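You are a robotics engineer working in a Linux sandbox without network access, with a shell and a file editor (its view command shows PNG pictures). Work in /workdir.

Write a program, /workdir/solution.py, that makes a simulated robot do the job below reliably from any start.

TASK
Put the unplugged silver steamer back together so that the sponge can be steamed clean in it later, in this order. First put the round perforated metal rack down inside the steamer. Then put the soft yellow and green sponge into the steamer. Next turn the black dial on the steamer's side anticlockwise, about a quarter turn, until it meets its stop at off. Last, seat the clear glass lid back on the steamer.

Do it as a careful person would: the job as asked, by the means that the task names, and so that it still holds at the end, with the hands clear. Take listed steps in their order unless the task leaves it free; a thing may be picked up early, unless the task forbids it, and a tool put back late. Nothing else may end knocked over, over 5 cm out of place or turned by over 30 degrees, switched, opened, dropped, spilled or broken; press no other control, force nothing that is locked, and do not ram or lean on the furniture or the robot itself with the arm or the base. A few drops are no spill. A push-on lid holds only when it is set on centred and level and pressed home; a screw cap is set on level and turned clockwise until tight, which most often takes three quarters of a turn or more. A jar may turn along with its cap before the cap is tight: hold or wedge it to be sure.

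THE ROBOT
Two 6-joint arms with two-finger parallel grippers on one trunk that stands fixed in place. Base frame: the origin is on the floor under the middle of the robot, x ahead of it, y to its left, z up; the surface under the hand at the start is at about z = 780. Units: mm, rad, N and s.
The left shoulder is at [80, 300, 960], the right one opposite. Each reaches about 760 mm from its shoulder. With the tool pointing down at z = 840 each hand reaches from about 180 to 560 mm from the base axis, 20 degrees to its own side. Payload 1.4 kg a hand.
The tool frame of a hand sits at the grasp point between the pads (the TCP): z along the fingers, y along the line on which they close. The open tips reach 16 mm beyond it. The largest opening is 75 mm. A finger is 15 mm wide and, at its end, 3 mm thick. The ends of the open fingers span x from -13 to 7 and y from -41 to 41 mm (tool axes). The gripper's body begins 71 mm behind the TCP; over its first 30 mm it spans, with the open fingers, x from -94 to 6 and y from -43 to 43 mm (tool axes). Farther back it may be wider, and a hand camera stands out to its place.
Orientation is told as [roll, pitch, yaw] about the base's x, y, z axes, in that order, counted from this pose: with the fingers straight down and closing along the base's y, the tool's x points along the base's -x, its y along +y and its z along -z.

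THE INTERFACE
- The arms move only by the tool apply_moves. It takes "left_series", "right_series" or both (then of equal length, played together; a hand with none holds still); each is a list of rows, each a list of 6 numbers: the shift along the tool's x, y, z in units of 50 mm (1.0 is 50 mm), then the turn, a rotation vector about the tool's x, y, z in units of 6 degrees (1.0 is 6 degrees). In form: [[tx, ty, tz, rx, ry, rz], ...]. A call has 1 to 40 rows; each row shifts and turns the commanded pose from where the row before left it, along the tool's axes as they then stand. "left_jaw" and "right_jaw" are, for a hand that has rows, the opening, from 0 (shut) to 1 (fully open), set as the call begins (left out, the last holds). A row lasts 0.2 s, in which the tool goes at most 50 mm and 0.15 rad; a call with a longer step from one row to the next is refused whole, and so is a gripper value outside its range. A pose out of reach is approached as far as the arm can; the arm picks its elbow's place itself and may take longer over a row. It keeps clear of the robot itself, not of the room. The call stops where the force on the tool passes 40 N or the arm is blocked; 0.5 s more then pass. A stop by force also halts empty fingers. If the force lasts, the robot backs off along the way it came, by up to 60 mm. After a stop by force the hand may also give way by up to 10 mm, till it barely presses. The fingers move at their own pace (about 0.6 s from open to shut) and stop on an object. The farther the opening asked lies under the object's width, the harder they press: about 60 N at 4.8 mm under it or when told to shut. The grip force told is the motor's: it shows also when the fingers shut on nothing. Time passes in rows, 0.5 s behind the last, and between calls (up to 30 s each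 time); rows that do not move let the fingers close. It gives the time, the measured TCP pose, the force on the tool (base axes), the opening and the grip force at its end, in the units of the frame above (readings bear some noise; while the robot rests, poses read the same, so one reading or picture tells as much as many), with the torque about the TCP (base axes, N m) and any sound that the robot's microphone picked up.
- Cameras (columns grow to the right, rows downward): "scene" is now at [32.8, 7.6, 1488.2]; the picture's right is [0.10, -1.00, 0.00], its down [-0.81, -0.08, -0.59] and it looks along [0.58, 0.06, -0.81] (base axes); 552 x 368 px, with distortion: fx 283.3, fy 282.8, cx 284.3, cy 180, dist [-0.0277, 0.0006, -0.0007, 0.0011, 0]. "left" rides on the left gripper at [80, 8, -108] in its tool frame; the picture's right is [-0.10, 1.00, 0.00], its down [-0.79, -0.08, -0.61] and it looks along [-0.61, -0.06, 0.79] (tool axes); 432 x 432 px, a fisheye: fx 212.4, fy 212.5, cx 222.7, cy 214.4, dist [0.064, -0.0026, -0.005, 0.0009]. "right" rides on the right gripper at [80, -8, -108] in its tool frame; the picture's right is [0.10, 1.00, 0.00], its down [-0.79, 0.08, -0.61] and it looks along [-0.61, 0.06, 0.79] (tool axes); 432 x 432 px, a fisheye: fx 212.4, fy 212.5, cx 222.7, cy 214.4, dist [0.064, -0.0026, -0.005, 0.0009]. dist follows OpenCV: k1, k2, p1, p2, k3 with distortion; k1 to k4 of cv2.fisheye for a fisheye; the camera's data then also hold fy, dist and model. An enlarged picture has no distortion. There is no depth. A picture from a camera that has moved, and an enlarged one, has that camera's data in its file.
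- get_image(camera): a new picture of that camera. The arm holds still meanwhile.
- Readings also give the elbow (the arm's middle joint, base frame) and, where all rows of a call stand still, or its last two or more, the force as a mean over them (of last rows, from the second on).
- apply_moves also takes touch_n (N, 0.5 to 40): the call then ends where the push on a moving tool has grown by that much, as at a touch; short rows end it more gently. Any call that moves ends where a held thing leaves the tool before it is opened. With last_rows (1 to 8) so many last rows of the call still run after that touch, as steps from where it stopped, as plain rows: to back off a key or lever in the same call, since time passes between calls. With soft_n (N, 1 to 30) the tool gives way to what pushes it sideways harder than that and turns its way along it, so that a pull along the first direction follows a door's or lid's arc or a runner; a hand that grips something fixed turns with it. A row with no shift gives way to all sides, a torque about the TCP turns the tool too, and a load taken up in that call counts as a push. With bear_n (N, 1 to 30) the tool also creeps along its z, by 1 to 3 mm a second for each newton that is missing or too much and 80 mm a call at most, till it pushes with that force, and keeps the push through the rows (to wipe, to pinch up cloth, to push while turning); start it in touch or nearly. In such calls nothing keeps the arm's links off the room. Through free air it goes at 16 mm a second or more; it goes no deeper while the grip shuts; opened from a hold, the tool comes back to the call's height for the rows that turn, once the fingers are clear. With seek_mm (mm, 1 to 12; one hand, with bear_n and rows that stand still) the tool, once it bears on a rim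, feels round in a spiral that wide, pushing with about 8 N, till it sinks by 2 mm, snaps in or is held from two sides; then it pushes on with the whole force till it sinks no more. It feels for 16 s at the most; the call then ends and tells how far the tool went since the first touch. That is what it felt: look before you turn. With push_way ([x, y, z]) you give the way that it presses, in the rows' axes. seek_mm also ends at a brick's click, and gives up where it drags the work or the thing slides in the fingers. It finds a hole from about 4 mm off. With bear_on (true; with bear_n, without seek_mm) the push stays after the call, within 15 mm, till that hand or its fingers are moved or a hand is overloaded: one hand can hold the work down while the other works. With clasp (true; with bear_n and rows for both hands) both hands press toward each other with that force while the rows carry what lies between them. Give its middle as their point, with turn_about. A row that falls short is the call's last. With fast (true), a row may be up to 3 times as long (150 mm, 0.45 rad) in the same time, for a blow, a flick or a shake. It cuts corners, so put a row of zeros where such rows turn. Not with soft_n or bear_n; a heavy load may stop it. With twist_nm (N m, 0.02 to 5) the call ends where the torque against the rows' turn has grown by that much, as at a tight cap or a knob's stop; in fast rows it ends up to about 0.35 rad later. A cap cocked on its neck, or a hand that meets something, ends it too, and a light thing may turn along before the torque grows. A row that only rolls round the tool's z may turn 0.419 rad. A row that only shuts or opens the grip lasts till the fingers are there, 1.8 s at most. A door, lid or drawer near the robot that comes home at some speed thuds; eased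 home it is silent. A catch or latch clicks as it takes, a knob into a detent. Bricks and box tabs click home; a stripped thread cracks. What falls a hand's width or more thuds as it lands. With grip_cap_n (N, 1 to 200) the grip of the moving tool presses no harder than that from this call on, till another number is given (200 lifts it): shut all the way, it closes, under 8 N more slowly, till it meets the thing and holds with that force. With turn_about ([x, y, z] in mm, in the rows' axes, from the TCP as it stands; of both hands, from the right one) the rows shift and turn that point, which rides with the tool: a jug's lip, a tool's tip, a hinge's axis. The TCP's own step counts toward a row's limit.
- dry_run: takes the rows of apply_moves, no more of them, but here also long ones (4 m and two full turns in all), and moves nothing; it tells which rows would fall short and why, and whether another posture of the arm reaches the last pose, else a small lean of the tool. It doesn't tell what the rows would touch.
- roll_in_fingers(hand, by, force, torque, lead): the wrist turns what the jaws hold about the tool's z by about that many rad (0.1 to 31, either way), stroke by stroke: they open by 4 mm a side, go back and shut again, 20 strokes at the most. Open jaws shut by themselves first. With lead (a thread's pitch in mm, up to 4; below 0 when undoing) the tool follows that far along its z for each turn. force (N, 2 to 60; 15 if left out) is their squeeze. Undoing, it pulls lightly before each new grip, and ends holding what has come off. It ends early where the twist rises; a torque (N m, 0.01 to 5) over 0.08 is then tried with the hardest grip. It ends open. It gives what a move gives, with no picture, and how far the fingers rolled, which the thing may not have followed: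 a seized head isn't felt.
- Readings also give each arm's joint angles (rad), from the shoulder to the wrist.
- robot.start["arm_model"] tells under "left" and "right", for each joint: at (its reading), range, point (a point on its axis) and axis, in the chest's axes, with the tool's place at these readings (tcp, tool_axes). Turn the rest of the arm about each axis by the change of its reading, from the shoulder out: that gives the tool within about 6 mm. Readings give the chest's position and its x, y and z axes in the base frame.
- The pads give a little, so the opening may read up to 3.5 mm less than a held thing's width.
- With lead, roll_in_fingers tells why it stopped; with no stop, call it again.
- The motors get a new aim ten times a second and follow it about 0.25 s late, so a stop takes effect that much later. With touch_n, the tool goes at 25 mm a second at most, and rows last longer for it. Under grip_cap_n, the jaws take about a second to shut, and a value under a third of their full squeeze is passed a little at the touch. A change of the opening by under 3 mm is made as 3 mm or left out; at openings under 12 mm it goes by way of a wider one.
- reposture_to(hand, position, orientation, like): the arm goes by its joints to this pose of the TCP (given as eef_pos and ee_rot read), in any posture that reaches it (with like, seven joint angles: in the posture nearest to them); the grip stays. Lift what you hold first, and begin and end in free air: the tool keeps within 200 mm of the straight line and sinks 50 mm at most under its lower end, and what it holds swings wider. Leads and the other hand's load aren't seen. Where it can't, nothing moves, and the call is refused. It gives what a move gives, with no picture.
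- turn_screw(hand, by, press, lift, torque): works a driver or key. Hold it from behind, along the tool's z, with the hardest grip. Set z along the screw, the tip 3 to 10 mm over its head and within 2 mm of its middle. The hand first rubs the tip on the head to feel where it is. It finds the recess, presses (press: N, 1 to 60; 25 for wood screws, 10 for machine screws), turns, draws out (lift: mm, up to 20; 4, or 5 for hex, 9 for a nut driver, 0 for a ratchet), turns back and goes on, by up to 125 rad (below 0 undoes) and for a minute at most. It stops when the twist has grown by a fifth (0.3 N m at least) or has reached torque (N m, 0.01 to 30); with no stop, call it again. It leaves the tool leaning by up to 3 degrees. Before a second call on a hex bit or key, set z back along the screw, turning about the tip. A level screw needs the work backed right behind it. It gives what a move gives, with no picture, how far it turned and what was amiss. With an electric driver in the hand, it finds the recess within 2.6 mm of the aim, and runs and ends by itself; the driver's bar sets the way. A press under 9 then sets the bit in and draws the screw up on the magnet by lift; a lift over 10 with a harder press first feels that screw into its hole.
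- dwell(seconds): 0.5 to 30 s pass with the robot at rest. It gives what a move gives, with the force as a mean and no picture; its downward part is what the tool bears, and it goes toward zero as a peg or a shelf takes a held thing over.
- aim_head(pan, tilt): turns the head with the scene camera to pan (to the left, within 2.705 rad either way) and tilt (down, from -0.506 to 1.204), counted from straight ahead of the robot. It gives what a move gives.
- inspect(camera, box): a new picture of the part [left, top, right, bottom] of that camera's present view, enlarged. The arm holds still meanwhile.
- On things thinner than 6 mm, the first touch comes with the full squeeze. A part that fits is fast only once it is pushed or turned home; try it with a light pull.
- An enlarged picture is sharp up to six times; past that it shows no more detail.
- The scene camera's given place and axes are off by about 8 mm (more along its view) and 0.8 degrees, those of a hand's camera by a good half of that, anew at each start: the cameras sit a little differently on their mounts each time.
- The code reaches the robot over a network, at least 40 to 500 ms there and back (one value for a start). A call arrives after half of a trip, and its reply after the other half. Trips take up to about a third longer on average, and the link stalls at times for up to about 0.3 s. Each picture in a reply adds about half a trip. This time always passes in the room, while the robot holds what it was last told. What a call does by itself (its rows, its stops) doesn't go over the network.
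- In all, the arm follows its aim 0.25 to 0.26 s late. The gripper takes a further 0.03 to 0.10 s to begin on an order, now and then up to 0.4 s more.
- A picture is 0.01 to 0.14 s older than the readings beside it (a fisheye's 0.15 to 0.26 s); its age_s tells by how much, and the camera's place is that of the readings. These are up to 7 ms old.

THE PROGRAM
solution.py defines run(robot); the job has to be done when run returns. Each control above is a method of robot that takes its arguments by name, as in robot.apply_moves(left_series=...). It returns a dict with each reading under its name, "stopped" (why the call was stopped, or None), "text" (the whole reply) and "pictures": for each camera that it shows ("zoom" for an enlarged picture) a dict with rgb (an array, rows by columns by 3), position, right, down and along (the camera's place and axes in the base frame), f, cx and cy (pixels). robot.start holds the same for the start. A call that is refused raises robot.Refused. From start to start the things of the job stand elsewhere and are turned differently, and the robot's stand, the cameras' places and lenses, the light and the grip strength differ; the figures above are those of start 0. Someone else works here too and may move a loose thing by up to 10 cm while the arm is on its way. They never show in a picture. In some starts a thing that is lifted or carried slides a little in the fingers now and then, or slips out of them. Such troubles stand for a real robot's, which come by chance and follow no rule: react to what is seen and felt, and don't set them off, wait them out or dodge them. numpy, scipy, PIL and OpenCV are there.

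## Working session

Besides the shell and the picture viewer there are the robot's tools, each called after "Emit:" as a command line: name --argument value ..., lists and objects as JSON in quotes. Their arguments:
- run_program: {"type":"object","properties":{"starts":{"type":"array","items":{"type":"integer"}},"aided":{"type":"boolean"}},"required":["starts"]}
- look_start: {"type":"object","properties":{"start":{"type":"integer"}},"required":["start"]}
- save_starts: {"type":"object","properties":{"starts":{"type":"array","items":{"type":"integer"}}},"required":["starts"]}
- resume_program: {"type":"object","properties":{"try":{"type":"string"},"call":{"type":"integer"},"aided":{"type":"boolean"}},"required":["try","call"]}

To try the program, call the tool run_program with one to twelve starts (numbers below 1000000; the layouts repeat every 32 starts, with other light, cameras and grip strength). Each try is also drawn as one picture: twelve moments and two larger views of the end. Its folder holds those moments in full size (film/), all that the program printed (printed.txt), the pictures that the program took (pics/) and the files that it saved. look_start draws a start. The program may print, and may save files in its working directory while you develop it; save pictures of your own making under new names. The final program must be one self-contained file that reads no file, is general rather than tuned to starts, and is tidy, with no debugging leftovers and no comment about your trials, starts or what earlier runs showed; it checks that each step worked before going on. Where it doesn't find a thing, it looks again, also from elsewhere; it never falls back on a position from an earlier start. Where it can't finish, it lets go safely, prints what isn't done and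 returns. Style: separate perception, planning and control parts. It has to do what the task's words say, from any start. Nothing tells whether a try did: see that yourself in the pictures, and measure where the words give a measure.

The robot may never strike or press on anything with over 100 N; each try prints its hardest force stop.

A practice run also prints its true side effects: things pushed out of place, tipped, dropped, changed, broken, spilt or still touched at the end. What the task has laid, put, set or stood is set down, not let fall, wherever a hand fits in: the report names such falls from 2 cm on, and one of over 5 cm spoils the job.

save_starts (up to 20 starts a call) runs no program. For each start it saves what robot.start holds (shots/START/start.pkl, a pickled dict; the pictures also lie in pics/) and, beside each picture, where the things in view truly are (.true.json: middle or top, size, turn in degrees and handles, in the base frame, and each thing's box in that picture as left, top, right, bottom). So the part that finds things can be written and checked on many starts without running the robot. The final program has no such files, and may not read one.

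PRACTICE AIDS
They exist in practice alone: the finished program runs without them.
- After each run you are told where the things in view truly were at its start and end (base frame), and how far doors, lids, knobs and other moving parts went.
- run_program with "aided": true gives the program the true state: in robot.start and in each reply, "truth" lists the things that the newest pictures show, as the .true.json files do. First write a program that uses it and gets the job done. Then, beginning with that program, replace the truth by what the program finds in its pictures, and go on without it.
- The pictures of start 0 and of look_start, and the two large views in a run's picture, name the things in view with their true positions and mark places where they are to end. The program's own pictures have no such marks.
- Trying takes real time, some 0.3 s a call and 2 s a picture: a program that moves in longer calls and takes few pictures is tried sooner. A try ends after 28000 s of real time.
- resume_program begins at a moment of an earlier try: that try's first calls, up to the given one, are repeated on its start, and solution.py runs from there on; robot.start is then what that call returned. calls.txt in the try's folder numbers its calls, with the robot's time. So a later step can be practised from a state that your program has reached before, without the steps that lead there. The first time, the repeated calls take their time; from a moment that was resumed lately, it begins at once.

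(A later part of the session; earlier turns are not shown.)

```bash
cd /workdir/src; sed -n 1,330p e_job.py
```

```text
# ---------------------------------------------------------------- the job

class Job:
    """The steps of the job. Each looks how things stand and does what is missing, so it can be taken up again."""

    def __init__(self, robot):
        self.link = Link(robot)
        self.hands = Hand(self.link, 'left'), Hand(self.link, 'right')
        self.eyes, self.things, self.steamer_home = Eyes(self.link), {}, None

    # ------------------------------------------------------------ shared moves

    def planner(self, hand, opening=None, without=None, margin=0.0):
        opening = hand.read('opening') if opening is None else opening
        return Planner(hand.arm, self.things, opening, hand.load, without, margin)

    def go(self, hand, q, jaw=None):
        """Moves through free air to a posture."""
        if hand.load is None:
            hand.sag = np.zeros(6)
        route = self.planner(hand, max(jaw or 0, hand.read('opening'))).route(hand.goal, q)
        hand.follow(route, 40.0 if hand.load is None else 25.0, jaw)

    def rest(self, hand):
        hand.leave()
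        hand.synchronise()
        hand.arm.forget_bias()
        home = plan_rest(hand.arm)
        if norm(hand.goal - home) > 0.01:
            self.go(hand, home)

    def note(self, name, T):
        before = axis(self.things[name], 0) if name in self.things else [-1, -0.4, 0]
        self.things[name] = upright(T, RESTING_Z[name])
        if name == 'steamer':
            self.things[name] = self.things[name] @ spin(math.pi * (axis(T, 0) @ before < 0))
            self.things['dial'] = self.things[name] @ DIAL

    def find(self, name):
        """Looks for a thing on the table; returns its frame, or None."""
        T = self.eyes.find(name)
        if T is not None:
            self.note(name, T)
            return self.things[name]
        if name == 'steamer':
            raise Trouble('the steamer is not to be seen')
        self.things.pop(name, None)
        return None

    def recheck(self, name):
        """Makes sure that nobody has moved a thing while the arm came near."""
        T = self.eyes.shifted(name, self.things[name])
        if T is not None:
            self.note(name, T)
            raise Trouble(f'the {name} has been moved')

    def check_steamer(self, hand):
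        """Sets the arm's bias by the steamer's rim."""
        self.eyes.sight(hand, 'steamer', self.things['steamer'])

    def take(self, hand, name, hold):
        """Notes a thing as the hand's load, if the fingers have closed on it."""
        if not hand.holds(name):
            raise Trouble(f'the fingers missed the {name}')
        hand.load, hand.source = (name, hold), (self.things.pop(name), hand.goal, hand.way_back)
        hand.way_back = []

    def lift(self, hand):
        """Raises the load straight up; the command learns its weight on the way."""
        for part in (45, 35):
            hand.follow(hand.line(Z * part), 15.0)
            hand.trim()
        if not hand.holds(hand.load[0]):
            raise Trouble(f'the {hand.load[0]} has slipped out of the fingers')

    def weigh(self, hand, reach, lean, depth, turned=False):
        """Measures the load with the scene camera and returns its frame. What the arm's bias can't explain has slid."""
        name, hold = hand.load
        T = self.eyes.measure(f'held {name}', hand.tool() @ hold, reach, lean, depth, turned)
        if T is None:
            raise Trouble(f'the {name} is not to be seen in the fingers')
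        shift = hand.arm.bias_shift + origin(T - hand.tool() @ hold)
        hand.arm.bias_shift = unit(shift) * min(norm(shift), 20)
        hand.load = name, np.linalg.inv(hand.tool()) @ T
        return T

    def nearest_hand(self, name):
        return min(self.hands, key=lambda hand: hand.arm.reach(self.things[name]))

    def put_back(self, hand):
        """Sets the load down just as it was taken up."""
        name, (thing, grasp, way_back) = hand.load[0], hand.source
        hand.leave()
        hand.synchronise()
        hand.settle(6.0, 1)
        path = Planner(hand.arm, {}, 15).line(grasp, Z * 80)[0][::-1] + [grasp]
        self.go(hand, path[0])
        hand.settle(4.0, 2)
        hand.enter(path[1:], 10.0)
        hand.sag = np.zeros(6)
        hand.follow([grasp], 6.0)
        self.things[name], hand.way_back = thing, way_back

    def plan_way_in(self, plan, hand, opening, before=None):
        path, misfit = plan(self.planner(hand, opening), None if before is None else before[-1])
        if misfit > OUT_OF_REACH:
            raise Trouble(f'the {hand.name} hand does not reach into the steamer')
        return path

    def prepare(self):
        """Swings the arms out of the view, calibrates the cameras and finds the things."""
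        for hand in self.hands:
            self.eyes.calibrate(hand, self.link.robot.start['pictures'][hand.name])
        for hand in self.hands:
            hand.follow(self.planner(hand).line(hand.goal, Z * 90)[0])
            self.rest(hand)
        rack = self.eyes.find('rack')
        if rack is not None:
            self.eyes.level_by(rack)
        for name in ('sponge', 'lid'):
            self.find(name)

    def recover(self):
        """Brings both hands clear of the work; what they still hold goes back to where it was taken from."""
        for hand in self.hands:
            if hand.load is not None and hand.holds(hand.load[0]):
                self.put_back(hand)
            if hand.unclasp is not None:
                hand.let_go(hand.unclasp)
            self.rest(hand)

    def clear_away(self):
        self.recover()
        self.return_steamer()

    # ------------------------------------------------------------ the steamer

    def draw_steamer_near(self):
        """Carries the steamer nearer if it stands too far off for the hands to reach down into it."""
        arms = [hand.arm for hand in self.hands]
        steamer = self.find('steamer')
        if max(arm.reach(steamer) for arm in arms) > DEEP_REACH:
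            target = plan_steamer_place(arms, self.things)
            if apart(target, steamer) > 15:
                self.carry_steamer(target)

    def return_steamer(self):
        """Carries the steamer back to where it stood."""
        def is_home(steamer):
            return apart(steamer, self.steamer_home) < 36 and norm(turn_between(steamer, self.steamer_home)) < rad(15)

        if self.steamer_home is not None and not is_home(self.find('steamer')):
            self.carry_steamer(self.steamer_home)
            if not is_home(self.things['steamer']):
                raise Trouble('the steamer is not back in its place')

    def between_hands(self):
        return np.mean([origin(hand.tool()) for hand in self.hands], 0)

    def shift_both(self, shift, turn=0.0, pace=8.0):
        """Moves both hands as one, turning them about the point between them."""
        middle = self.between_hands()
        paths = {hand: hand.line(shift + np.cross(Z * turn, origin(hand.tool()) - middle), turn) for hand in self.hands}
        self.link.play({hand: hand.rows_along(path, pace) for hand, path in paths.items()})

    def grasp_rim(self, target):
        """Takes the steamer by both sides of its rim, so that the hands can bring it to a frame."""
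        steamer = self.things['steamer']
        far = max(steamer, target, key=lambda T: origin(T)[0])
        bearing = np.mean([hand.arm.bearing(origin(far)) for hand in self.hands])

        def approach(hand, seeds):
            way = heading(bearing + hand.arm.side * math.pi / 2)
            return plan_rim_approach(self.planner(hand, 52, 'steamer'), steamer, far, way, seeds)

        for hand in self.hands:
            self.go(hand, approach(hand, hand.arm.seeds(origin(steamer), 6, 0.0, 0.4))[0], jaw=52)
            self.check_steamer(hand)
        self.recheck('steamer')
        for hand in self.hands:
            path = approach(hand, hand.goal)
            hand.enter(path[:-2], 20.0)
            hand.settle(4.0, 2)
            hand.unclasp = 52
            hand.enter(path[-2:], 10.0)
            hand.settle(4.0, 2)
        for hand in self.hands:
            hand.grip(200)
            if not hand.holds('steamer'):
                raise Trouble("the fingers missed the steamer's rim")

    def carry_steamer(self, target):
        """Carries the steamer to a frame with both hands, just clear of the table."""
        self.grasp_rim(target)
        start, grasp = self.things['steamer'], self.between_hands()
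        if self.steamer_home is None:
            self.steamer_home = start
        shift, turn = origin(target - start), wrap(turn_between(start, target)[2], math.pi)
        stages = math.ceil(max(norm(shift), 200 * abs(turn), 1) / 30)
        for hand in self.hands:
            hand.goal = hand.posture()
            hand.bear(4.0)
        try:
            for stage in [(Z * 16, 0.0)] + [(shift / stages, turn / stages)] * stages:
                self.shift_both(*stage)
                self.bear_steamer()
            self.shift_both((shift + grasp - self.between_hands()) * [1, 1, 0])
        finally:
            self.note('steamer', moved(start, self.between_hands() - grasp))
            self.release_rim()
        self.find('steamer')

    def bear_steamer(self):
        """Shares the steamer's weight out so that both hands are at their height."""
        for _ in range(4):
            if not all(hand.holds('steamer') for hand in self.hands):
                raise Trouble("the steamer's rim has slipped out of the fingers")
            before = np.array([hand.burden for hand in self.hands])
            for hand in self.hands:
                hand.bear(hand.burden, hand.lag()[0][2])
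            if np.abs(before - [hand.burden for hand in self.hands]).max() < 0.5:
                return
            self.shift_both(0 * Z)

    def release_rim(self):
        """Sets the steamer down and draws both hands clear of it."""
        for hand in self.hands:
            hand.sag = np.zeros(6)
        self.shift_both(-16 * Z, pace=5.0)
        for hand in self.hands:
            hand.goal = hand.posture()
            hand.way_back = hand.line(Z * 35 - 70 * axis(hand.tool(), 2))
        self.shift_both(0 * Z, pace=5.0)
        for hand in self.hands:
            hand.let_go(52)
            hand.leave()
        for hand in self.hands:
            self.rest(hand)

    # ------------------------------------------------------------ the rack

    def put_rack(self):
        self.draw_steamer_near()
        if self.find('rack') is not None:
            hand = self.nearest_hand('rack')
            self.pick_rack(hand)
            self.lower_rack(hand)
        self.level_rack()

    def stand_off_rack(self, hand, rack):
        """Brings the open fingers before the plate's edge; returns the rack's frame by the nearest leg, and the hold."""
        planner = self.planner(hand, 40, 'rack')
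        rack, hold, grasp = plan_rack_grasp(planner, rack)
        ready = plan_rack_approach(planner, rack, hold, grasp)[0]
        self.go(hand, self.planner(hand, 40).line(ready, Z * 70)[0][-1], jaw=40)
        self.recheck('rack')
        self.eyes.sight(hand, 'rack', rack)
        hand.enter(plan_rack_approach(planner, rack, hold, hand.goal)[:1], 20.0)
        hand.settle()
        return rack, hold

    def pick_rack(self, hand):
        rack = self.things['rack']
        for _ in range(2):
            rack, hold = self.stand_off_rack(hand, rack)
            view, other = self.eyes.hand_view(hand, origin(rack) - Z * 25, 75), rack @ spin(math.pi / 3)
            if legs_shown(view, rack) >= legs_shown(view, other):
                break
            rack = other
            hand.leave()
        else:
            raise Trouble("the rack's legs are not to be made out")
        self.recheck('rack')
        planner = self.planner(hand, 40, 'rack')
        hand.unclasp = 40
        hand.enter(plan_rack_approach(planner, rack, hold, hand.goal)[1:])
        hand.settle()
        dip = -axis(hand.tool(), 2)[2]
        hand.follow(planner.line(hand.goal, Z * (2 + 70 * dip))[0], 3.0, jaw=0, grip_cap_n=200)
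        hand.grip(200)
        self.take(hand, 'rack', hold)
        self.lift(hand)

    def lower_rack(self, hand):
        hand.arm.forget_bias()
        path = self.plan_way_in(plan_rack_entry, hand, 3)
        self.go(hand, path[0])
        self.recheck('steamer')
        for reach in (30.0, 10.0):
            hand.settle(4.0)
            self.weigh(hand, reach, 0.15, reach, turned=True)
            path = self.plan_way_in(plan_rack_entry, hand, 3, path)
            hand.follow(path[:1], 15.0)
        hand.lower(path[1:], 12.0)
        hand.trim()
        hand.follow(self.planner(hand, without='steamer').line(hand.goal, -Z * 8)[0], 6.0)
        hand.let_go(14)
        hand.set_jaw(28)
        hand.leave(12.0)
        self.rest(hand)

    def look_inside(self, hand):
        """Looks into the steamer from above; returns the view, placed by the rim."""
        rim = origin(self.things['steamer'])
        self.go(hand, plan_look(self.planner(hand, 0, margin=25.0), rim - Z * 70, rim + Z * 190), jaw=0)
        self.check_steamer(hand)
        return self.eyes.hand_view(hand, rim - Z * 90, 125)

    def find_rack_inside(self, hand, before=None):
        """The rack's frame in the steamer, its x along the leg that stands highest."""
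        T, support = rack_inside(self.look_inside(hand), self.things['steamer'])
        if support < 0.3:
            raise Trouble('the rack is not to be seen in the steamer')
        frames = T @ turns_about_z(2 * math.pi, 6)
        if before is not None and tilt(T) < rad(35):
            frames = frames[np.argmax(axis(frames, 0) @ axis(before, 0))] @ turns_about_z(2 * math.pi, 3)
        return frames[np.argmax(axis(frames, 0)[:, 2])]

    def level_rack(self):
        """Presses the leaning rack down onto its feet with the shut fingers."""
        hand, other = self.hands
        rack = self.find_rack_inside(hand)
        for attempt in range(4):
            if tilt(rack) < rad(6):
                break
            path, short = plan_rack_press(self.planner(hand, 0), rack)
            if short > 3 and plan_rack_press(self.planner(other, 0), rack)[1] < short - 8:
                self.rest(hand)
```

```bash
cd /workdir/src; sed -n 330,600p e_job.py
```

```text
                self.rest(hand)
                hand, other, rack = other, hand, self.find_rack_inside(other, rack)
                path = plan_rack_press(self.planner(hand, 0), rack)[0]
            self.go(hand, path[0], jaw=0)
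            with contextlib.suppress(Trouble):
                self.check_steamer(hand)
                path = plan_rack_press(self.planner(hand, 0), rack)[0]
            hand.enter(path[:5], 20.0)
            hand.trim()
            hand.enter(path[5:], 8.0)
            for _ in range(1 + attempt):
                hand.trim()
                hand.follow(hand.line(-Z * 3, stiffness=10.0), 6.0)
            hand.sag = np.zeros(6)
            hand.leave()
            rack = self.find_rack_inside(hand, rack)
        self.rest(hand)
        if tilt(rack) >= rad(6):
            print(f'Not done: the rack still leans by {math.degrees(tilt(rack)):.0f} degrees in the steamer.')

    # ------------------------------------------------------------ the sponge

    def put_sponge(self):
        self.draw_steamer_near()
        steamer = self.things['steamer']
        hand = min(self.hands, key=lambda hand: hand.arm.reach(steamer))
        if self.find('sponge') is not None:
            hand = self.nearest_hand('sponge')
            bias = self.bias_over_steamer(hand)
            self.pick_sponge(hand)
            hand.arm.bias_shift, hand.arm.bias_turn = bias
            self.lower_sponge(hand)
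        inside = sponge_inside(self.look_inside(hand), steamer)
        self.rest(hand)
        if inside < 0.3:
            raise Trouble('the sponge is not to be seen in the steamer')

    def bias_over_steamer(self, hand):
        """The arm's bias where it will take the sponge in; measured beforehand, since the sponge hides the rim."""
        rim, load = origin(self.things['steamer']), ('sponge', sponge_hold(rad(88)))
        hover = plan_sponge_entry(Planner(hand.arm, self.things, 68, load))[0][0]
        eye = rim + Z * 200 - 130 * heading(hand.arm.bearing(rim))
        self.go(hand, plan_look(self.planner(hand, 75, margin=25.0), rim - Z * 30, eye, hover), jaw=75)
        self.check_steamer(hand)
        return hand.arm.bias_shift, hand.arm.bias_turn

    def pick_sponge(self, hand):
        sponge, choices = self.things['sponge'], []
        for hold in (sponge_hold(rad(dip)) for dip in (70, 82, 94)):
            cost = 2 * plan_sponge_entry(Planner(hand.arm, {'steamer': self.things['steamer']}, 68, ('sponge', hold)))[1]
            choices += [(end, hold, cost) for end in sponge @ turns_about_z(2 * math.pi, 2)]
        choices.sort(key=lambda choice: choice[2])
        goals = [(pose_goal(end @ np.linalg.inv(hold)), cost) for end, hold, cost in choices]
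        planner = self.planner(hand, 75, 'sponge')
        index, _, ready = plan_grasp(planner, goals, hand.arm.seeds(origin(sponge), 8), 0, 80)
        sponge, hold, _ = choices[index]

        def above(*lifts):
            return planner.track([pose_goal(moved(sponge @ np.linalg.inv(hold), Z * lift)) for lift in lifts], hand.goal)[0]

        self.go(hand, ready, jaw=75)
        self.recheck('sponge')
        self.eyes.sight(hand, 'sponge', sponge)
        hand.enter(above(60, 38), 20.0)
        hand.settle()
        self.eyes.sight(hand, 'sponge', sponge, 15.0)
        hand.follow(above(33), 10.0)
        hand.settle()
        hand.unclasp = 75
        hand.enter(above(15, 0), 10.0)
        hand.settle(3.0, 1)
        hand.grip(15)
        self.take(hand, 'sponge', hold)
        self.lift(hand)

    def lower_sponge(self, hand):
        path = self.plan_way_in(plan_sponge_entry, hand, 68)
        self.go(hand, path[0])
        self.recheck('steamer')
        hand.settle(4.0)
        T, support = SHAPES['sponge'].measure(self.eyes.hand_view(hand), hand.tool() @ hand.load[1], 15.0, 0.25, 8.0)
        if support > 0.35:
            hand.load = 'sponge', np.linalg.inv(hand.tool()) @ T
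        path = self.plan_way_in(plan_sponge_entry, hand, 68, path)
        hand.follow(path[:1], 15.0)
        hand.lower(path[1:], 15.0)
        hand.trim()
        hand.follow(hand.line(-Z * 9, stiffness=20.0), 6.0)
        hand.let_go(68)
        hand.leave(15.0)

    # ------------------------------------------------------------ the dial

    def read_dial(self, hand):
        """Looks at the dial from the front; returns the turn of its pointer."""
        dial = self.things['dial']
        eye = origin(dial) + axis(dial, 2) * 190 + Z * 70
        self.go(hand, plan_look(self.planner(hand, 27, margin=20.0), origin(dial), eye), jaw=27)
        turn, support = dial_turn(self.eyes.hand_view(hand, origin(dial), 75), dial)
        if support < 0.4:
            if axis(dial, 2)[0] > -0.5:
                self.things['steamer'] = self.things['steamer'] @ spin(math.pi)
            raise Trouble(f'the {hand.name} hand does not see the dial on this side')
        return max(turn, 0.0)

    def turn_dial(self):
        self.find('steamer')
        hand = min(self.hands, key=lambda hand: plan_dial(self.planner(hand, 27, 'dial'), self.things['dial'], 0.0)[2])
        for slack in (4, 4, 12, 12):
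            turn = self.read_dial(hand)
            if turn > DIAL_OFF - rad(slack):
                return self.rest(hand)
            self.twist(hand, turn)
        raise Trouble('the dial does not go to its stop')

    def twist(self, hand, turn):
        """Takes the dial by its bar, which stands at a turn, and turns it against the stop."""
        dial, planner = self.things['dial'], self.planner(hand, 27, 'dial')
        away = axis(dial, 2) * 15 + Z * 35
        self.go(hand, planner.line(plan_dial(planner, dial, turn)[0][0], away)[0][-1])
        self.recheck('steamer')
        for stage, reach in enumerate((35.0, 10.0)):
            self.eyes.sight(hand, 'dial', dial @ spin(turn), reach)
            entry, turning, _ = plan_dial(planner, dial, turn)
            hand.enter(entry[stage:stage + 1])
            hand.settle()
        hand.unclasp = 27
        hand.enter(entry[2:], 8.0)
        hand.settle(2.5, 1)
        hand.grip(30)
        if not hand.holds('dial'):
            raise Trouble("the fingers missed the dial's bar")
        with contextlib.suppress(Trouble):
            hand.follow(turning[1:], 15.0)
            hand.follow(turning[-2:-1], 15.0)
        hand.way_back = planner.line(hand.goal, axis(dial, 2) * 30 + Z * 8)[0]
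        hand.way_back += planner.line(hand.way_back[-1], away)[0]
        hand.let_go(27)
        hand.leave(15.0)

    # ------------------------------------------------------------ the lid

    def seat(self):
        return moved(self.things['steamer'], -Z * LID_SKIRT)

    def is_seated(self, lid):
        return tilt(lid) < rad(1.1) and origin(lid - self.seat())[2] < 5

    def find_lid_on_steamer(self):
        self.eyes.survey(self.eyes.GAZES[0])
        lid = self.eyes.measure('lid', self.seat(), lean=0.08, turned=True)
        if lid is None:
            raise Trouble('the lid is not to be seen')
        self.things['lid'] = lid
        return lid

    def put_lid(self):
        if self.find('lid') is not None:
            self.find('steamer')
        elif self.is_seated(self.find_lid_on_steamer()):
            return
        hand = self.nearest_hand('lid')
        self.pick_lid(hand)
        self.seat_lid(hand)
        if not self.is_seated(self.find_lid_on_steamer()):
            raise Trouble('the lid is not down on its seat')

    def pick_lid(self, hand):
        lid, goals = self.things['lid'], []
        for dip in np.radians([25, 32, 39, 46, 53]):
            hold = np.linalg.inv(frame(Z * KNOB_HEIGHT, tool_axes(0.0, dip)))
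            misfit = plan_lid_hover(Planner(hand.arm, {'steamer': self.things['steamer']}, 45), hold)[1]
            goals.append((knob_goal(lid, dip), 2 * misfit + 10 * abs(dip - rad(36))))
        planner = self.planner(hand, 70, 'lid')
        index, _, ready = plan_grasp(planner, goals, hand.arm.seeds(origin(lid), 8, 0.0, 0.5), 55, 20)

        def approach():
            grasp = planner.posture(goals[index][0], hand.goal, near=hand.goal)[0]
            return planner.line(grasp, Z * 10 - 45 * axis(hand.arm.tool(grasp), 2))[0][::-1] + [grasp]

        self.go(hand, ready, jaw=70)
        self.recheck('lid')
        facing = lid @ spin(azimuth(axis(np.linalg.inv(lid) @ hand.tool(), 2)))
        self.eyes.sight(hand, 'knob', facing)
        hand.enter(approach()[:1])
        hand.settle()
        self.eyes.sight(hand, 'knob', facing, 12.0)
        hand.unclasp = 70
        hand.enter(approach())
        hand.settle()
        hand.grip(200)
        self.take(hand, 'lid', np.linalg.inv(hand.tool()) @ lid)
        self.lift(hand)

    def seat_lid(self, hand):
        hand.arm.forget_bias()
        hover = plan_lid_hover(self.planner(hand), hand.load[1])[0]
        hand.follow(hand.line(Z * origin(hand.arm.tool(hover) - hand.tool())[2]), 25.0)
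        hand.settle(6.0, 1)
        self.go(hand, hover)
        self.recheck('steamer')
        free, home = Planner(hand.arm, {}, 45), origin(self.seat())

        def bring_to(point, pace=6.0):
            q = free.posture(held(hand.load[1], level_goal(point)), hand.goal, near=hand.goal)[0]
            if tilt(hand.arm.tool(q) @ hand.load[1]) > rad(9):
                raise Trouble('the hand cannot hold the lid level over the steamer')
            hand.enter([q], pace)

        for lift, reach, lean, depth in ((45, 35.0, 0.17, 30.0), (18, 15.0, 0.1, 10.0), (12, 8.0, 0.06, 4.0)):
            hand.settle(5.0, 2)
            self.weigh(hand, reach, lean, depth, turned=reach > 20)
            bring_to(home + Z * lift, max(6.0, lift / 4))
        hand.settle(2.0, 2)
        aim = home - Z * 2
        for _ in range(5):
            bring_to(aim)
            lid = self.weigh(hand, 8.0, 0.06, 4.0)
            if self.is_seated(lid) and origin(lid)[2] < home[2] + 2.5:
                break
            aim = aim + (home - origin(lid) + 1.5 * unit(axis(lid, 2) * [1, 1, 0])) * [1, 1, 0.5]
        hand.sag, hand.way_back = np.zeros(6), []
        hand.follow([hand.goal], 6.0)
        hand.let_go(70)
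        self.things['lid'] = self.seat()
        hand.follow(hand.line(Z * 25 - 60 * axis(hand.tool(), 2)), 15.0)
        self.rest(hand)


def attempt(step, recover=None, tries=6):
    """Runs a step; after a trouble it recovers and takes the step up again. Returns whether it got done."""
    for number in range(tries):
        try:
            if number and recover:
                recover()
            step()
            return True
        except Trouble as trouble:
            print(f'{step.__name__}: {trouble}')
    return False


def run(robot):
    job = Job(robot)
    steps = {'find the things': job.prepare, 'put the rack in': job.put_rack, 'put the sponge in': job.put_sponge,
             'put the steamer back': job.return_steamer, 'turn the dial off': job.turn_dial, 'seat the lid': job.put_lid}
    for index, step in enumerate(steps.values()):
        if not attempt(step, job.recover):
            attempt(job.clear_away, tries=3)
            print('Not done:', ', '.join(list(steps)[index:]) + '.')
            return
```

```bash
cd /workdir/src; cat d_hand.py
```

```text
# ---------------------------------------------------------------- control

class Link:
    """The robot together with its newest readings."""

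    def __init__(self, robot):
        self.robot, self.readings = robot, dict(robot.start)

    def call(self, control, **arguments):
        try:
            reply = getattr(self.robot, control)(**arguments)
        except self.robot.Refused as refusal:
            raise Trouble(f'the robot refused {control}: {refusal}') from None
        self.readings.update(reply)
        return reply

    def play(self, series, jaw=None, **options):
        """Plays the rows of one hand, or of both at once."""
        count = max(map(len, series.values()))
        try:
            for i in range(0, count, 40):
                for hand, rows in series.items():
                    options[f'{hand.name}_series'] = np.pad(rows, [(0, count - len(rows)), (0, 0)])[i:i + 40].tolist()
                    if jaw is not None:
                        options[f'{hand.name}_jaw'] = jaw / 75
                reply = self.call('apply_moves', **options)
                if reply['stopped'] or any('out of reach' in key for key in reply):
                    reason = reply['stopped'] or 'out of reach'
                    raise (Blocked if 'blocked' in reason else Trouble)(f'a move fell short: {reason}')
        except Trouble:
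            for hand in series:
                hand.restart()
            raise


class Hand:
    """Moves one arm through postures. The soft joints trail their command, so the command leads by sag and drag."""

    FRICTION = np.radians([0.2, 0.5, 0.4, 0.3, 0.3, 0.3])
    MOST_LEAD = 74.0
    GRIPS = {'steamer': (8, 28), 'rack': (0.8, 6), 'sponge': (12, 67), 'dial': (5, 14), 'lid': (34, 50)}

    def __init__(self, link, name):
        self.link, self.name = link, name
        self.arm = Arm(link.robot.start, name)
        self.load, self.source, self.unclasp = None, None, None
        self.way_back, self.burden = [], 0.0
        self.restart()

    def read(self, key):
        return self.link.readings[f'{self.name}_{key}']

    def reading(self):
        return frame(self.read('eef_pos'), Rotation.from_euler('xyz', self.read('ee_rot')).as_matrix() * [-1, 1, -1])

    def tool(self):
        return self.arm.biased(self.reading())

    def posture(self):
        return np.array(self.read('joint angles'))[Arm.JOINTS]

    def restart(self):
        """Takes up the command from where the arm is, as the robot roughly does after a stop."""
        self.in_step = False
        self.aim, self.sag, self.drag = self.reading(), np.zeros(6), np.zeros(6)
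        self.goal = self.command = self.posture()

    def rows_through(self, commands, pace):
        """The rows that take the commanded pose through postures, at up to pace mm a row and easing to a halt."""
        way = np.vstack([self.command, *np.linspace([self.command, *commands[:-1]], commands, 9, axis=1)[:, 1:]])
        tools = self.arm.chain(way)[0]
        turns = np.maximum(norm(turn_between(tools[:-1], tools[1:])), 0.7 * norm(np.diff(way, axis=0)))
        marks = np.cumsum(np.r_[0, np.maximum(norm(np.diff(origin(tools), axis=0)), max(200, pace / 0.12) * turns)])
        left = [0.0]
        while left[-1] <= marks[-1]:
            left.append(left[-1] + min(pace, 1.5 + 0.35 * left[-1]))
        aims = self.arm.chain(columns(*(np.interp(marks[-1] - left[-2::-1], marks, joint) for joint in way.T)))[0]
        steps = np.linalg.inv([self.aim, *aims[:-1]]) @ aims
        self.aim, self.command = aims[-1], way[-1]
        return columns(origin(steps) / 50, turn_between(np.eye(4), steps) / rad(6))

    def rows_along(self, path, pace):
        """The rows that bring the arm itself through postures."""
        commands = []
        for q in path:
            self.drag, self.goal = np.clip(self.drag + 2 * (q - self.goal), -self.FRICTION, self.FRICTION), q
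            commands.append(np.clip(q + self.sag + self.drag, *self.arm.hard_limits))
        return self.rows_through(commands, pace)

    def follow(self, path, pace=40.0, jaw=None, **options):
        """Moves through postures. A heavy load alone can count as a block at the goal; that only drops the lead."""
        sag = self.sag
        try:
            self.link.play({self: self.rows_along(path, pace)}, jaw, **options)
        except Blocked:
            short = origin(self.arm.tool(path[-1]) - self.tool())
            if self.load is None or norm(short[:2]) > 20 or not -10 < short[2] < 60:
                raise
            self.goal = self.command = path[-1]
            self.aim, self.sag = self.arm.chain(self.goal[None])[0][0], sag

    def line(self, shift, turn=0.0, stiffness=60.0):
        """Postures that shift the tool straight on from its goal, whatever it may touch."""
        return Planner(self.arm, {}, 15).line(self.goal, shift, turn, stiffness)[0]

    def enter(self, path, pace=15.0, **options):
        """Follows a path into a tight place and notes the way back out."""
        self.way_back = [self.goal, *path[:-1]][::-1] + self.way_back
        self.follow(path, pace, **options)

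    def lower(self, path, pace):
        """Enters in stages, trimming the lead between them; gives up where the hand is held back."""
        for stage in (path[:2], *np.array_split(path[2:], math.ceil(len(path[2:]) / 3))):
            self.trim()
            self.enter(list(stage), pace)
            if self.lag()[0][2] < -25:
                raise Trouble(f'something is in the way of the {self.name} hand')

    def leave(self, pace=20.0):
        """Goes back out the way it came; where that falls short, it skips ahead on the way."""
        while self.way_back:
            try:
                self.follow(self.way_back, pace)
                self.way_back = []
            except Trouble:
                gaps = norm(origin(self.arm.chain(np.array(self.way_back))[0] - self.reading()))
                if len(gaps) == 1 and gaps[0] > 25:
                    raise
                self.way_back = self.way_back[min(np.argmin(gaps) + 1, max(len(gaps) - 1, 1)):]

    def synchronise(self):
        """Sets the robot's commanded pose outright, so that it is known exactly again. Needs free air."""
        if not self.in_step:
            goal, sag = self.goal, self.sag
            aim = self.arm.chain((goal + sag)[None])[0][0]
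            angles = Rotation.from_matrix(aim[:3, :3] * [-1, 1, -1]).as_euler('xyz')
            with contextlib.suppress(Trouble):
                reply = self.link.call('reposture_to', hand=self.name, position=origin(aim).tolist(),
                                       orientation=angles.tolist(), like=np.insert(goal + sag, 2, 0).tolist())
                self.restart()
                if not reply['stopped']:
                    self.aim, self.goal, self.sag, self.command, self.in_step = aim, goal, sag, goal + sag, True

    def lag(self):
        """The shift and the turn from where the tool is to where it should be."""
        tool, wanted = self.tool(), self.arm.tool(self.goal)
        return origin(wanted) - origin(tool), turn_between(tool, wanted)

    def spare_lead(self):
        """How much farther the command may lie from the tool before the robot takes the arm for blocked."""
        return self.MOST_LEAD - norm(origin(self.aim - self.tool()))

    def trim(self):
        """Adds to the lead the least change of the joints that makes up for the lag."""
        goal, now = pose_goal(self.arm.chain(self.goal[None])[0][0]), self.posture()
        residuals = goal(self.arm.chain(now + 1e-4 * np.eye(7, 6, -1))[0])
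        J = (residuals[1:] - residuals[0]) / 1e-4
        change = -np.linalg.solve(J @ J.T + 60 ** 2 * np.eye(6), J @ goal(self.reading()[None])[0])
        rise = self.lag()[0][2]
        if rise > 0:
            change *= np.clip(self.spare_lead() / rise, 0, 1)
        self.sag = np.clip(self.sag + change, -0.3, 0.3)
        self.drag = np.clip(self.drag + change, -self.FRICTION, self.FRICTION)

    def bear(self, force, rise=0.0):
        """Leads the command so that the tool bears a weight and rises by so much, as far as the arm allows that lead."""
        self.burden = force + min(rise, self.spare_lead()) / 10
        self.sag = self.arm.give(self.goal, Z * self.burden)

    def settle(self, within=2.5, tries=3):
        for _ in range(tries):
            shift, turn = self.lag()
            if norm(shift) < within and norm(turn) < within / 100:
                break
            self.trim()
            self.follow([self.goal], pace=15.0)

    def set_jaw(self, opening, **options):
        self.link.play({self: np.zeros((3, 6))}, opening, **options)

    def grip(self, force):
        """Shuts the fingers. A first, passing touch of the pads can stop the call; then it is taken up again."""
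        goal, sag = self.goal, self.sag
        try:
            self.set_jaw(0, grip_cap_n=force)
        except Trouble:
            self.sag = sag
            self.follow([goal], 8.0)
            self.set_jaw(0, grip_cap_n=force)

    def let_go(self, opening):
        self.load = self.unclasp = None
        self.set_jaw(opening)

    def holds(self, name):
        return self.GRIPS[name][0] < self.read('opening') < self.GRIPS[name][1]


class Eyes:
    """Takes pictures and finds things in them. The world is the base frame as the levelled scene camera sees it."""

    GAZES = ((0.0, 0.98), (-0.35, 0.9), (0.35, 0.9))
    HALF_SIZE = {'steamer': 150, 'rack': 100, 'held rack': 100, 'sponge': 80, 'lid': 125, 'held lid': 125}
    SCENE_SUPPORT = {'steamer': 0.35, 'rack': 0.5, 'held rack': 0.32, 'sponge': 0.45, 'lid': 0.42, 'held lid': 0.28}
    HAND_SUPPORT = {'steamer': 0.27, 'rack': 0.25, 'sponge': 0.35, 'knob': 0.38, 'dial': 0.3}
    TURN_TRUST = {'steamer': (1, 1, 0.5), 'rack': 1, 'sponge': (0.4, 0.4, 1), 'knob': (1, 1, 0), 'dial': 0.7}

    def __init__(self, link):
        self.link, self.gaze, self.overview = link, None, None
        self.scene_mount, self.correction = np.eye(4), np.eye(4)
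        self.hand_mounts = {'left': np.zeros(3), 'right': np.zeros(3)}

    def picture(self, camera, correction, around=None, point=None, half=None):
        """A whole picture; or, given one, its enlarged part that spans half so many mm around a point."""
        if around is None:
            return View(self.link.call('get_image', camera=camera)['pictures'][camera], correction)
        size = np.array(around.brightness.shape[::-1])
        reach = np.minimum(half * around.pixels_per_mm(point) * size / size[1], size / 2)
        middle = np.clip(around.project(point), reach, size - reach)
        box = [int(value) for value in np.r_[middle - reach, middle + reach]]
        return View(self.link.call('inspect', camera=camera, box=box)['pictures']['zoom'], correction)

    def survey(self, gaze):
        if gaze != self.gaze:
            self.link.call('aim_head', pan=gaze[0], tilt=gaze[1])
        self.gaze, self.overview = gaze, self.picture('scene', np.eye(4))
        camera = self.overview.camera
        self.overview.camera = camera @ self.scene_mount
        self.correction = self.overview.camera @ np.linalg.inv(camera)

    def close_up(self, point, half):
        """An enlarged scene picture; the head is raised for what is high above the table."""
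        gaze = (0.0, 0.72) if point[2] > TABLE_Z + RIM_HEIGHT + 15 else self.GAZES[0]
        size = np.array([1.0, 1.0]) if self.overview is None else np.array(self.overview.brightness.shape[::-1])
        margin = half * self.overview.pixels_per_mm(point)
        if gaze != self.gaze and norm(outside(self.overview.project(point), margin, size - margin)) > 0:
            self.survey(gaze)
        return self.picture('scene', self.correction, self.overview, point, half)

    def measure(self, name, guess, reach=25.0, lean=0.04, depth=14.0, turned=False):
        """A thing's frame near a guess, by the scene camera; None if it does not show there."""
        view = self.close_up(origin(guess), self.HALF_SIZE[name] + reach / 2)
        T, support = SHAPES[name].measure(view, guess, reach, lean, depth, turned)
        return T if support > self.SCENE_SUPPORT[name] else None

    def find(self, name):
        """A thing's frame anywhere on the table, with other gazes if need be; None if it is not there."""
        for gaze in self.GAZES:
            self.survey(gaze)
            for guess in SHAPES[name].candidates(self.overview, RESTING_Z[name]):
                T = self.measure(name, guess, turned=True)
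                if T is not None:
                    return T
        return None

    def shifted(self, name, thing):
        """A thing's new frame, if it shows, even partly hidden, a little way off its known place; else None."""
        self.survey(self.GAZES[0])
        span = np.arange(-112, 113, 4.0)
        frames = moved(thing, np.array([[x, y, 0] for x in span for y in span]))
        best = frames[np.argmax(self.overview.support(frames, SHAPES[name].coarse, 1.3))]
        T = self.measure(name, best, turned=True) if apart(best, thing) > 9 else None
        return T if T is not None and apart(T, thing) > 8 else None

    def level_by(self, rack):
        if tilt(rack) < rad(4):
            camera = self.overview.camera
            self.scene_mount = self.scene_mount @ np.linalg.inv(camera) @ levelling(camera, rack) @ camera
            self.survey(self.gaze)

    def calibrate(self, hand, picture):
        error, support = mount_error(View(picture), hand.reading(), hand.read('opening'))
        if support > 0.3:
            self.hand_mounts[hand.name] = error

    def hand_view(self, hand, point=None, half=None):
        """The hand camera's picture, placed in the world; enlarged around a point if one is given."""
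        correction = hand.tool() @ frame(self.hand_mounts[hand.name]) @ np.linalg.inv(hand.reading())
        view = self.picture(hand.name, correction)
        return view if point is None else self.picture(hand.name, correction, view, point, half)

    def sight(self, hand, name, thing, reach=40.0):
        """Sets the arm's bias so that its camera sees a thing where it is known to be."""
        view = self.hand_view(hand, origin(thing), 40 + reach) if name == 'dial' else self.hand_view(hand)
        seen, support = SHAPES[name].measure(view, thing, reach, 0.08, reach / 2)
        if support < self.HAND_SUPPORT[name]:
            raise Trouble(f'the {hand.name} hand does not see the {name} where it was')
        turn = rotation(turn_between(seen, thing) * self.TURN_TRUST[name])
        hand.arm.set_bias(hand.reading(), frame(origin(thing), turn) @ frame(-origin(seen)) @ hand.tool())
```

```bash
cd /workdir/dev; cat lib.py xlib.py | head -80; cat ../src/hooks.py; ls ../runs/030_start66 ../runs/030_start66/film
```

```text
import sys,pickle,json,glob,os,numpy as np,cv2
def load(*parts):
    g={};exec(compile(''.join(open('/workdir/src/'+p).read() for p in parts),'src','exec'),g);return g
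def pic(run,n):
    f=[f for f in glob.glob(f'/workdir/runs/{run}/pics/{n:03d}_*.png')][0]
    c=json.load(open(f[:-4]+'.json'));c['rgb']=cv2.imread(f)[...,::-1].copy();return c
def log(run): return pickle.load(open(f'/workdir/runs/{run}/log.pkl','rb'))
def start(s): return pickle.load(open(f'/workdir/shots/{s%32}/start.pkl','rb'))
def runs(p): return sorted((os.path.basename(r) for r in glob.glob(f'/workdir/runs/{p}_start*')),key=lambda r:int(r.split('start')[1]))
def sheet(ims,cols,size,out='/workdir/dev/v.png'):
    o=[]
    for t,i in ims:
        k=size/max(i.shape[:2]);i=cv2.resize(np.ascontiguousarray(i),None,fx=k,fy=k,interpolation=cv2.INTER_AREA if k<1 else cv2.INTER_CUBIC);cv2.putText(i,t,(3,12),0,.42,(255,255,0));o.append(i)
    H=max(i.shape[0] for i in o);W=max(i.shape[1] for i in o);S=np.zeros((H*((len(o)+cols-1)//cols),W*cols,3),'uint8')
    for k,i in enumerate(o): S[H*(k//cols):H*(k//cols)+i.shape[0],W*(k%cols):W*(k%cols)+i.shape[1]]=i
    cv2.imwrite(out,S[...,::-1])
def gam(i,g=.7): return (255*(i/255)**g).astype('uint8')
np.set_printoptions(precision=1,suppress=True,linewidth=200)
def pics(run,*tags):
    fs=[f for f in sorted(glob.glob(f'/workdir/runs/{run}/pics/*.png')) if not os.path.basename(f).startswith('000_')]
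    out=[]
    for e,f in zip(log(run),fs):
        if tags and e['tag'] not in tags: continue
        c=json.load(open(f[:-4]+'.json'));c['rgb']=cv2.imread(f)[...,::-1].copy();out.append((e,c))
    return out
def draw(view,T,outline,col=(255,255,0),im=None,k=2):
    if im is None: im=cv2.resize(gam(np.array(view.data['rgb'])),None,fx=k,fy=k,interpolation=cv2.INTER_CUBIC)
    P=outline[:,0]@T[:3,:3].T+T[:3,3]
    for u,v in view.project(P):
        if abs(u)<3000 and abs(v)<3000: cv2.circle(im,(int((u+.5)*k-.5),int((v+.5)*k-.5)),1,col,-1)
    return im
def truth(s,name):
    t={}
    for c in('left','right','scene'):
        for x in json.load(open(f'/workdir/shots/{s%32}/pics/000_{c}.true.json'))['things']: t[x['name']]=x
    return t[{'rack':'steaming rack','steamer':'food steamer','sponge':'sponge','dial':'food steamer heat dial','lid':'food steamer lid'}[name]]
import numpy as np, math, pickle
from scipy.spatial.transform import Rotation as Rot
np.set_printoptions(precision=1,suppress=True,linewidth=200)
R0=np.diag([-1.,1,-1])
rad=math.radians
def rpy2R(r): return Rot.from_euler('xyz',r).as_matrix()@R0
def R2rpy(R): return Rot.from_matrix(R@R0).as_euler('xyz')
def unit(v): v=np.array(v,float); return v/np.linalg.norm(v)
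def rot(a,t): return Rot.from_rotvec(unit(a)*t).as_matrix()
def tool(az,el,roll):
    az,el,roll=rad(az),rad(el),rad(roll)
    z=np.array([math.cos(el)*math.cos(az),math.cos(el)*math.sin(az),-math.sin(el)])
    y=np.array([-math.sin(az),math.cos(az),0]);x=np.cross(y,z)
    return np.c_[x,y,z]@rot([0,0,1],roll)
def frame(z,xh):
    z=unit(z); x=np.array(xh,float); x=unit(x-z*(x@z)); return np.c_[x,np.cross(z,x),z]
class X:
    def __init__(s,robot):
        s.r=robot; s.last=robot.start; s.log=[]
        s.cmd={h:s.pose(h) for h in('left','right')}
    def pose(s,h): return np.array(s.last[h+'_eef_pos'],float),rpy2R(s.last[h+'_ee_rot'])
    def truth(s,n,r=None):
        for t in (r or s.r.start)['truth']:
            if t['name']==n: return t
    def rows(s,h,p,R,v=40,w=0.12,frm=None):
        p0,Ra=frm or s.cmd[h]
        rv=Rot.from_matrix(Ra.T@R).as_rotvec(); d=np.array(p,float)-p0
        n=max(1,int(math.ceil(max(np.linalg.norm(d)/v,np.linalg.norm(rv)/w))))
        out=[]
        for i in range(n):
            Ri=Ra@Rot.from_rotvec(rv*i/n).as_matrix()
            out.append(list(Ri.T@d/n/50)+list(rv/n/math.radians(6)))
        return [[float(a) for a in r] for r in out]
    def go(s,h,p=None,R=None,v=40,w=0.12,jaw=None,tag='',**kw):
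        if R is None: R=s.cmd[h][1]
        if p is None: p=s.cmd[h][0]
        rows=s.rows(h,p,R,v,w)
        while rows:
            a={h+'_series':rows[:40]}; rows=rows[40:]
            if jaw is not None: a[h+'_jaw']=jaw
            s.last=s.r.apply_moves(**a,**kw)
            if s.last['stopped']: break
        s.cmd[h]=(np.array(p,float),R)
        s.rep(h,tag)


# ======== dev hooks ========
import pickle,time,sys
np.set_printoptions(precision=1,suppress=True,linewidth=220)
LOG=[];NAMES={'rack':'steaming rack','steamer':'food steamer','sponge':'sponge','dial':'food steamer heat dial','lid':'food steamer lid'}
TRUTH={};TAG=[''];OUT=[];N=[0];JOB=[None]
def say(*a):
    if not OUT: OUT.append(open('trace.txt','w'))
    print(*a,file=OUT[0],flush=True)
def caller(k=2,n=2):
    f=sys._getframe(k);o=[]
    while f and len(o)<n:
        if f.f_code.co_name not in('call','follow','picture','hand_view','close_up','wrapped','<module>','enter','<genexpr>','<lambda>'): o.append(f.f_code.co_name)
        f=f.f_back
    return '<'.join(o)
def describe(T):
    R=T[:3,:3];z=R[:,2];az=math.atan2(z[1],z[0]);el=math.asin(np.clip(-z[2],-1,1));y=np.array([-math.sin(az),math.cos(az),0]);x=np.cross(y,z)
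    return '%s%s'%(T[:3,3].round().astype(int),np.degrees([az,el,math.atan2(R[:,0]@y,R[:,0]@x)]).round().astype(int))
def thing(T): return '%s yaw %.0f tilt %.1f high %.0f'%(origin(T),np.degrees(azimuth(axis(T,0))),np.degrees(tilt(T)),np.degrees(azimuth(-axis(T,2))))
def truth_frame(name,t):
    c=np.array(t['centre'],float)
    if name=='sponge':
        k=np.array(t['corners'])[:,:2];e=k[1]-k[0];f=k[2]-k[1];yaw=azimuth(e if norm(e)>norm(f) else f)
    else: yaw=rad(t['yaw']+{'steamer':-90,'rack':17.2,'lid':0}[name])
    return frame([c[0],c[1],RESTING_Z[name]],rotation(Z*yaw))
def brief(t): return ' '.join('%s %s'%(k[0],v) for k,v in t.items() if k in('centre','yaw','tilt','now'))
_call=Link.call
def call(self,control,**a):
    N[0]+=1
    try: r=_call(self,control,**a)
    except Trouble as e: say('   !! refused',N[0],e);raise
    now={n:t for t in r.get('truth',[]) for n in NAMES if NAMES[n]==t['name']}
    for n,t in now.items():
        if n not in TRUTH or brief(TRUTH[n])!=brief(t): say('      TRUE',n,brief(t))
    TRUTH.update(now)
    for t in r.get('truth',[]):
        if 'plug' in t['name'] and TRUTH.get('plug')!=brief(t): TRUTH['plug']=brief(t);say('      PLUG',brief(t))
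    if r.get('pictures'):
        LOG.append(dict(n=N[0],tag=caller(1,3),control=control,args=a,truth=now,things=dict(JOB[0].things) if JOB[0] else {},readings={k:v for k,v in self.readings.items() if k not in('pictures','text','truth')}))
        pickle.dump(LOG,open('log.pkl','wb'))
    notes=[(k,v) for k,v in r.items() if k not in self.robot.start and not any(w in k for w in('so far','allow','mean','truth','taken','times;'))]
    if notes or r.get('stopped'): say('   !!',N[0],r.get('stopped'),notes)
    return r
Link.call=call
_follow=Hand.follow
def follow(self,path,*a,**k):
    try: _follow(self,path,*a,**k)
    finally:
        s,t=self.lag();say('  %d %s %s %s lag %s %.1f sag %s F %s op %.1f'%(N[0],self.name[0],caller(),describe(self.tool()),s.round().astype(int),np.degrees(norm(t)),np.degrees(self.sag).round().astype(int),np.round(self.read('force')).astype(int),self.read('opening')))
Hand.follow=follow
_both=Job.shift_both
def shift_both(job,*a,**k):
    try: _both(job,*a,**k)
    finally:
        for self in job.hands:
            s,t=self.lag();say('  %d %s both %s lag %s %.0f V %.1f err %.0f Fz %.0f op %.1f'%(N[0],self.name[0],describe(self.tool()),s.round().astype(int),np.degrees(norm(t)),getattr(self,'burden',0),norm(origin(self.aim-self.reading())),self.read('force')[2],self.read('opening')))
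Job.shift_both=shift_both
_set_jaw=Hand.set_jaw
def set_jaw(self,*a,**k):
    try: _set_jaw(self,*a,**k)
    finally: say('  %d %s jaw %s %s op %.1f'%(N[0],self.name[0],caller(),describe(self.tool()),self.read('opening')))
Hand.set_jaw=set_jaw
_print=print
def print(*a,**k):
    _print(*a,**k)
    if 'file' not in k: say('PRINT',*a)
_picture=Eyes.picture
def picture(self,*a,**k):
    v=_picture(self,*a,**k);LOG[-1]['camera']=v.camera;v.index=len(LOG)-1;pickle.dump(LOG,open('log.pkl','wb'));return v
Eyes.picture=picture
_measure=Shape.measure
def measure(self,view,guess,*a,**k):
    T,q=_measure(self,view,guess,*a,**k);name=[n for n in SHAPES if SHAPES[n] is self][0]
    if hasattr(view,'index'): LOG[view.index].setdefault('fits',[]).append((name,guess,T,q,a,k));pickle.dump(LOG,open('log.pkl','wb'))
    if JOB[0]: say('    %d fit %s %s %.2f %s off %s %s'%(N[0],name,caller(2,2),q,thing(T),origin(T-guess).round(),np.degrees(turn_between(guess,T)).round()))
    return T,q
Shape.measure=measure
def traced(name,show):
    f=globals()[name]
    def wrapped(*a,**k):
        r=f(*a,**k)
        if JOB[0]: say('    %s'%name,show(r,*a))
        return r
    globals()[name]=wrapped
for n_,s_ in dict(legs_shown=lambda r,v,T:'%.2f yaw %.0f'%(r,np.degrees(azimuth(axis(T,0)))%120),mount_error=lambda r,*a:r,
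    plan_rack_entry=lambda r,P,*a:'%.0f %s hold %s'%(r[1],thing(P.arm.tool(r[0][-1])@P.load[1]),origin(P.load[1])),plan_rack_press=lambda r,P,*a:'%.0f %s'%(r[1],describe(P.arm.tool(r[0][-1]))),
    plan_sponge_entry=lambda r,P,*a:'%.0f %s'%(r[1],thing(P.arm.tool(r[0][-1])@P.load[1])),plan_dial=lambda r,*a:'%.0f'%r[2],sponge_inside=lambda r,*a:'%.2f'%r,dial_turn=lambda r,*a:'%.2f turn %.0f'%(r[1],np.degrees(r[0]))).items():
    if n_ in globals(): traced(n_,s_)
traced('rack_inside',lambda r,v,S:'%.2f %s rel %s'%(r[1],thing(r[0]),origin(r[0])-30*axis(r[0],2)-origin(S)))
../runs/030_start66:
calls.txt
film
film.png
log.pkl
pics
printed.txt
solution.py
trace.txt

../runs/030_start66/film:
00_0s.png
01_35s.png
02_79s.png
03_139s.png
04_191s.png
05_312s.png
06_417s.png
07_481s.png
08_546s.png
09_622s.png
10_704s.png
11_780s.png
```

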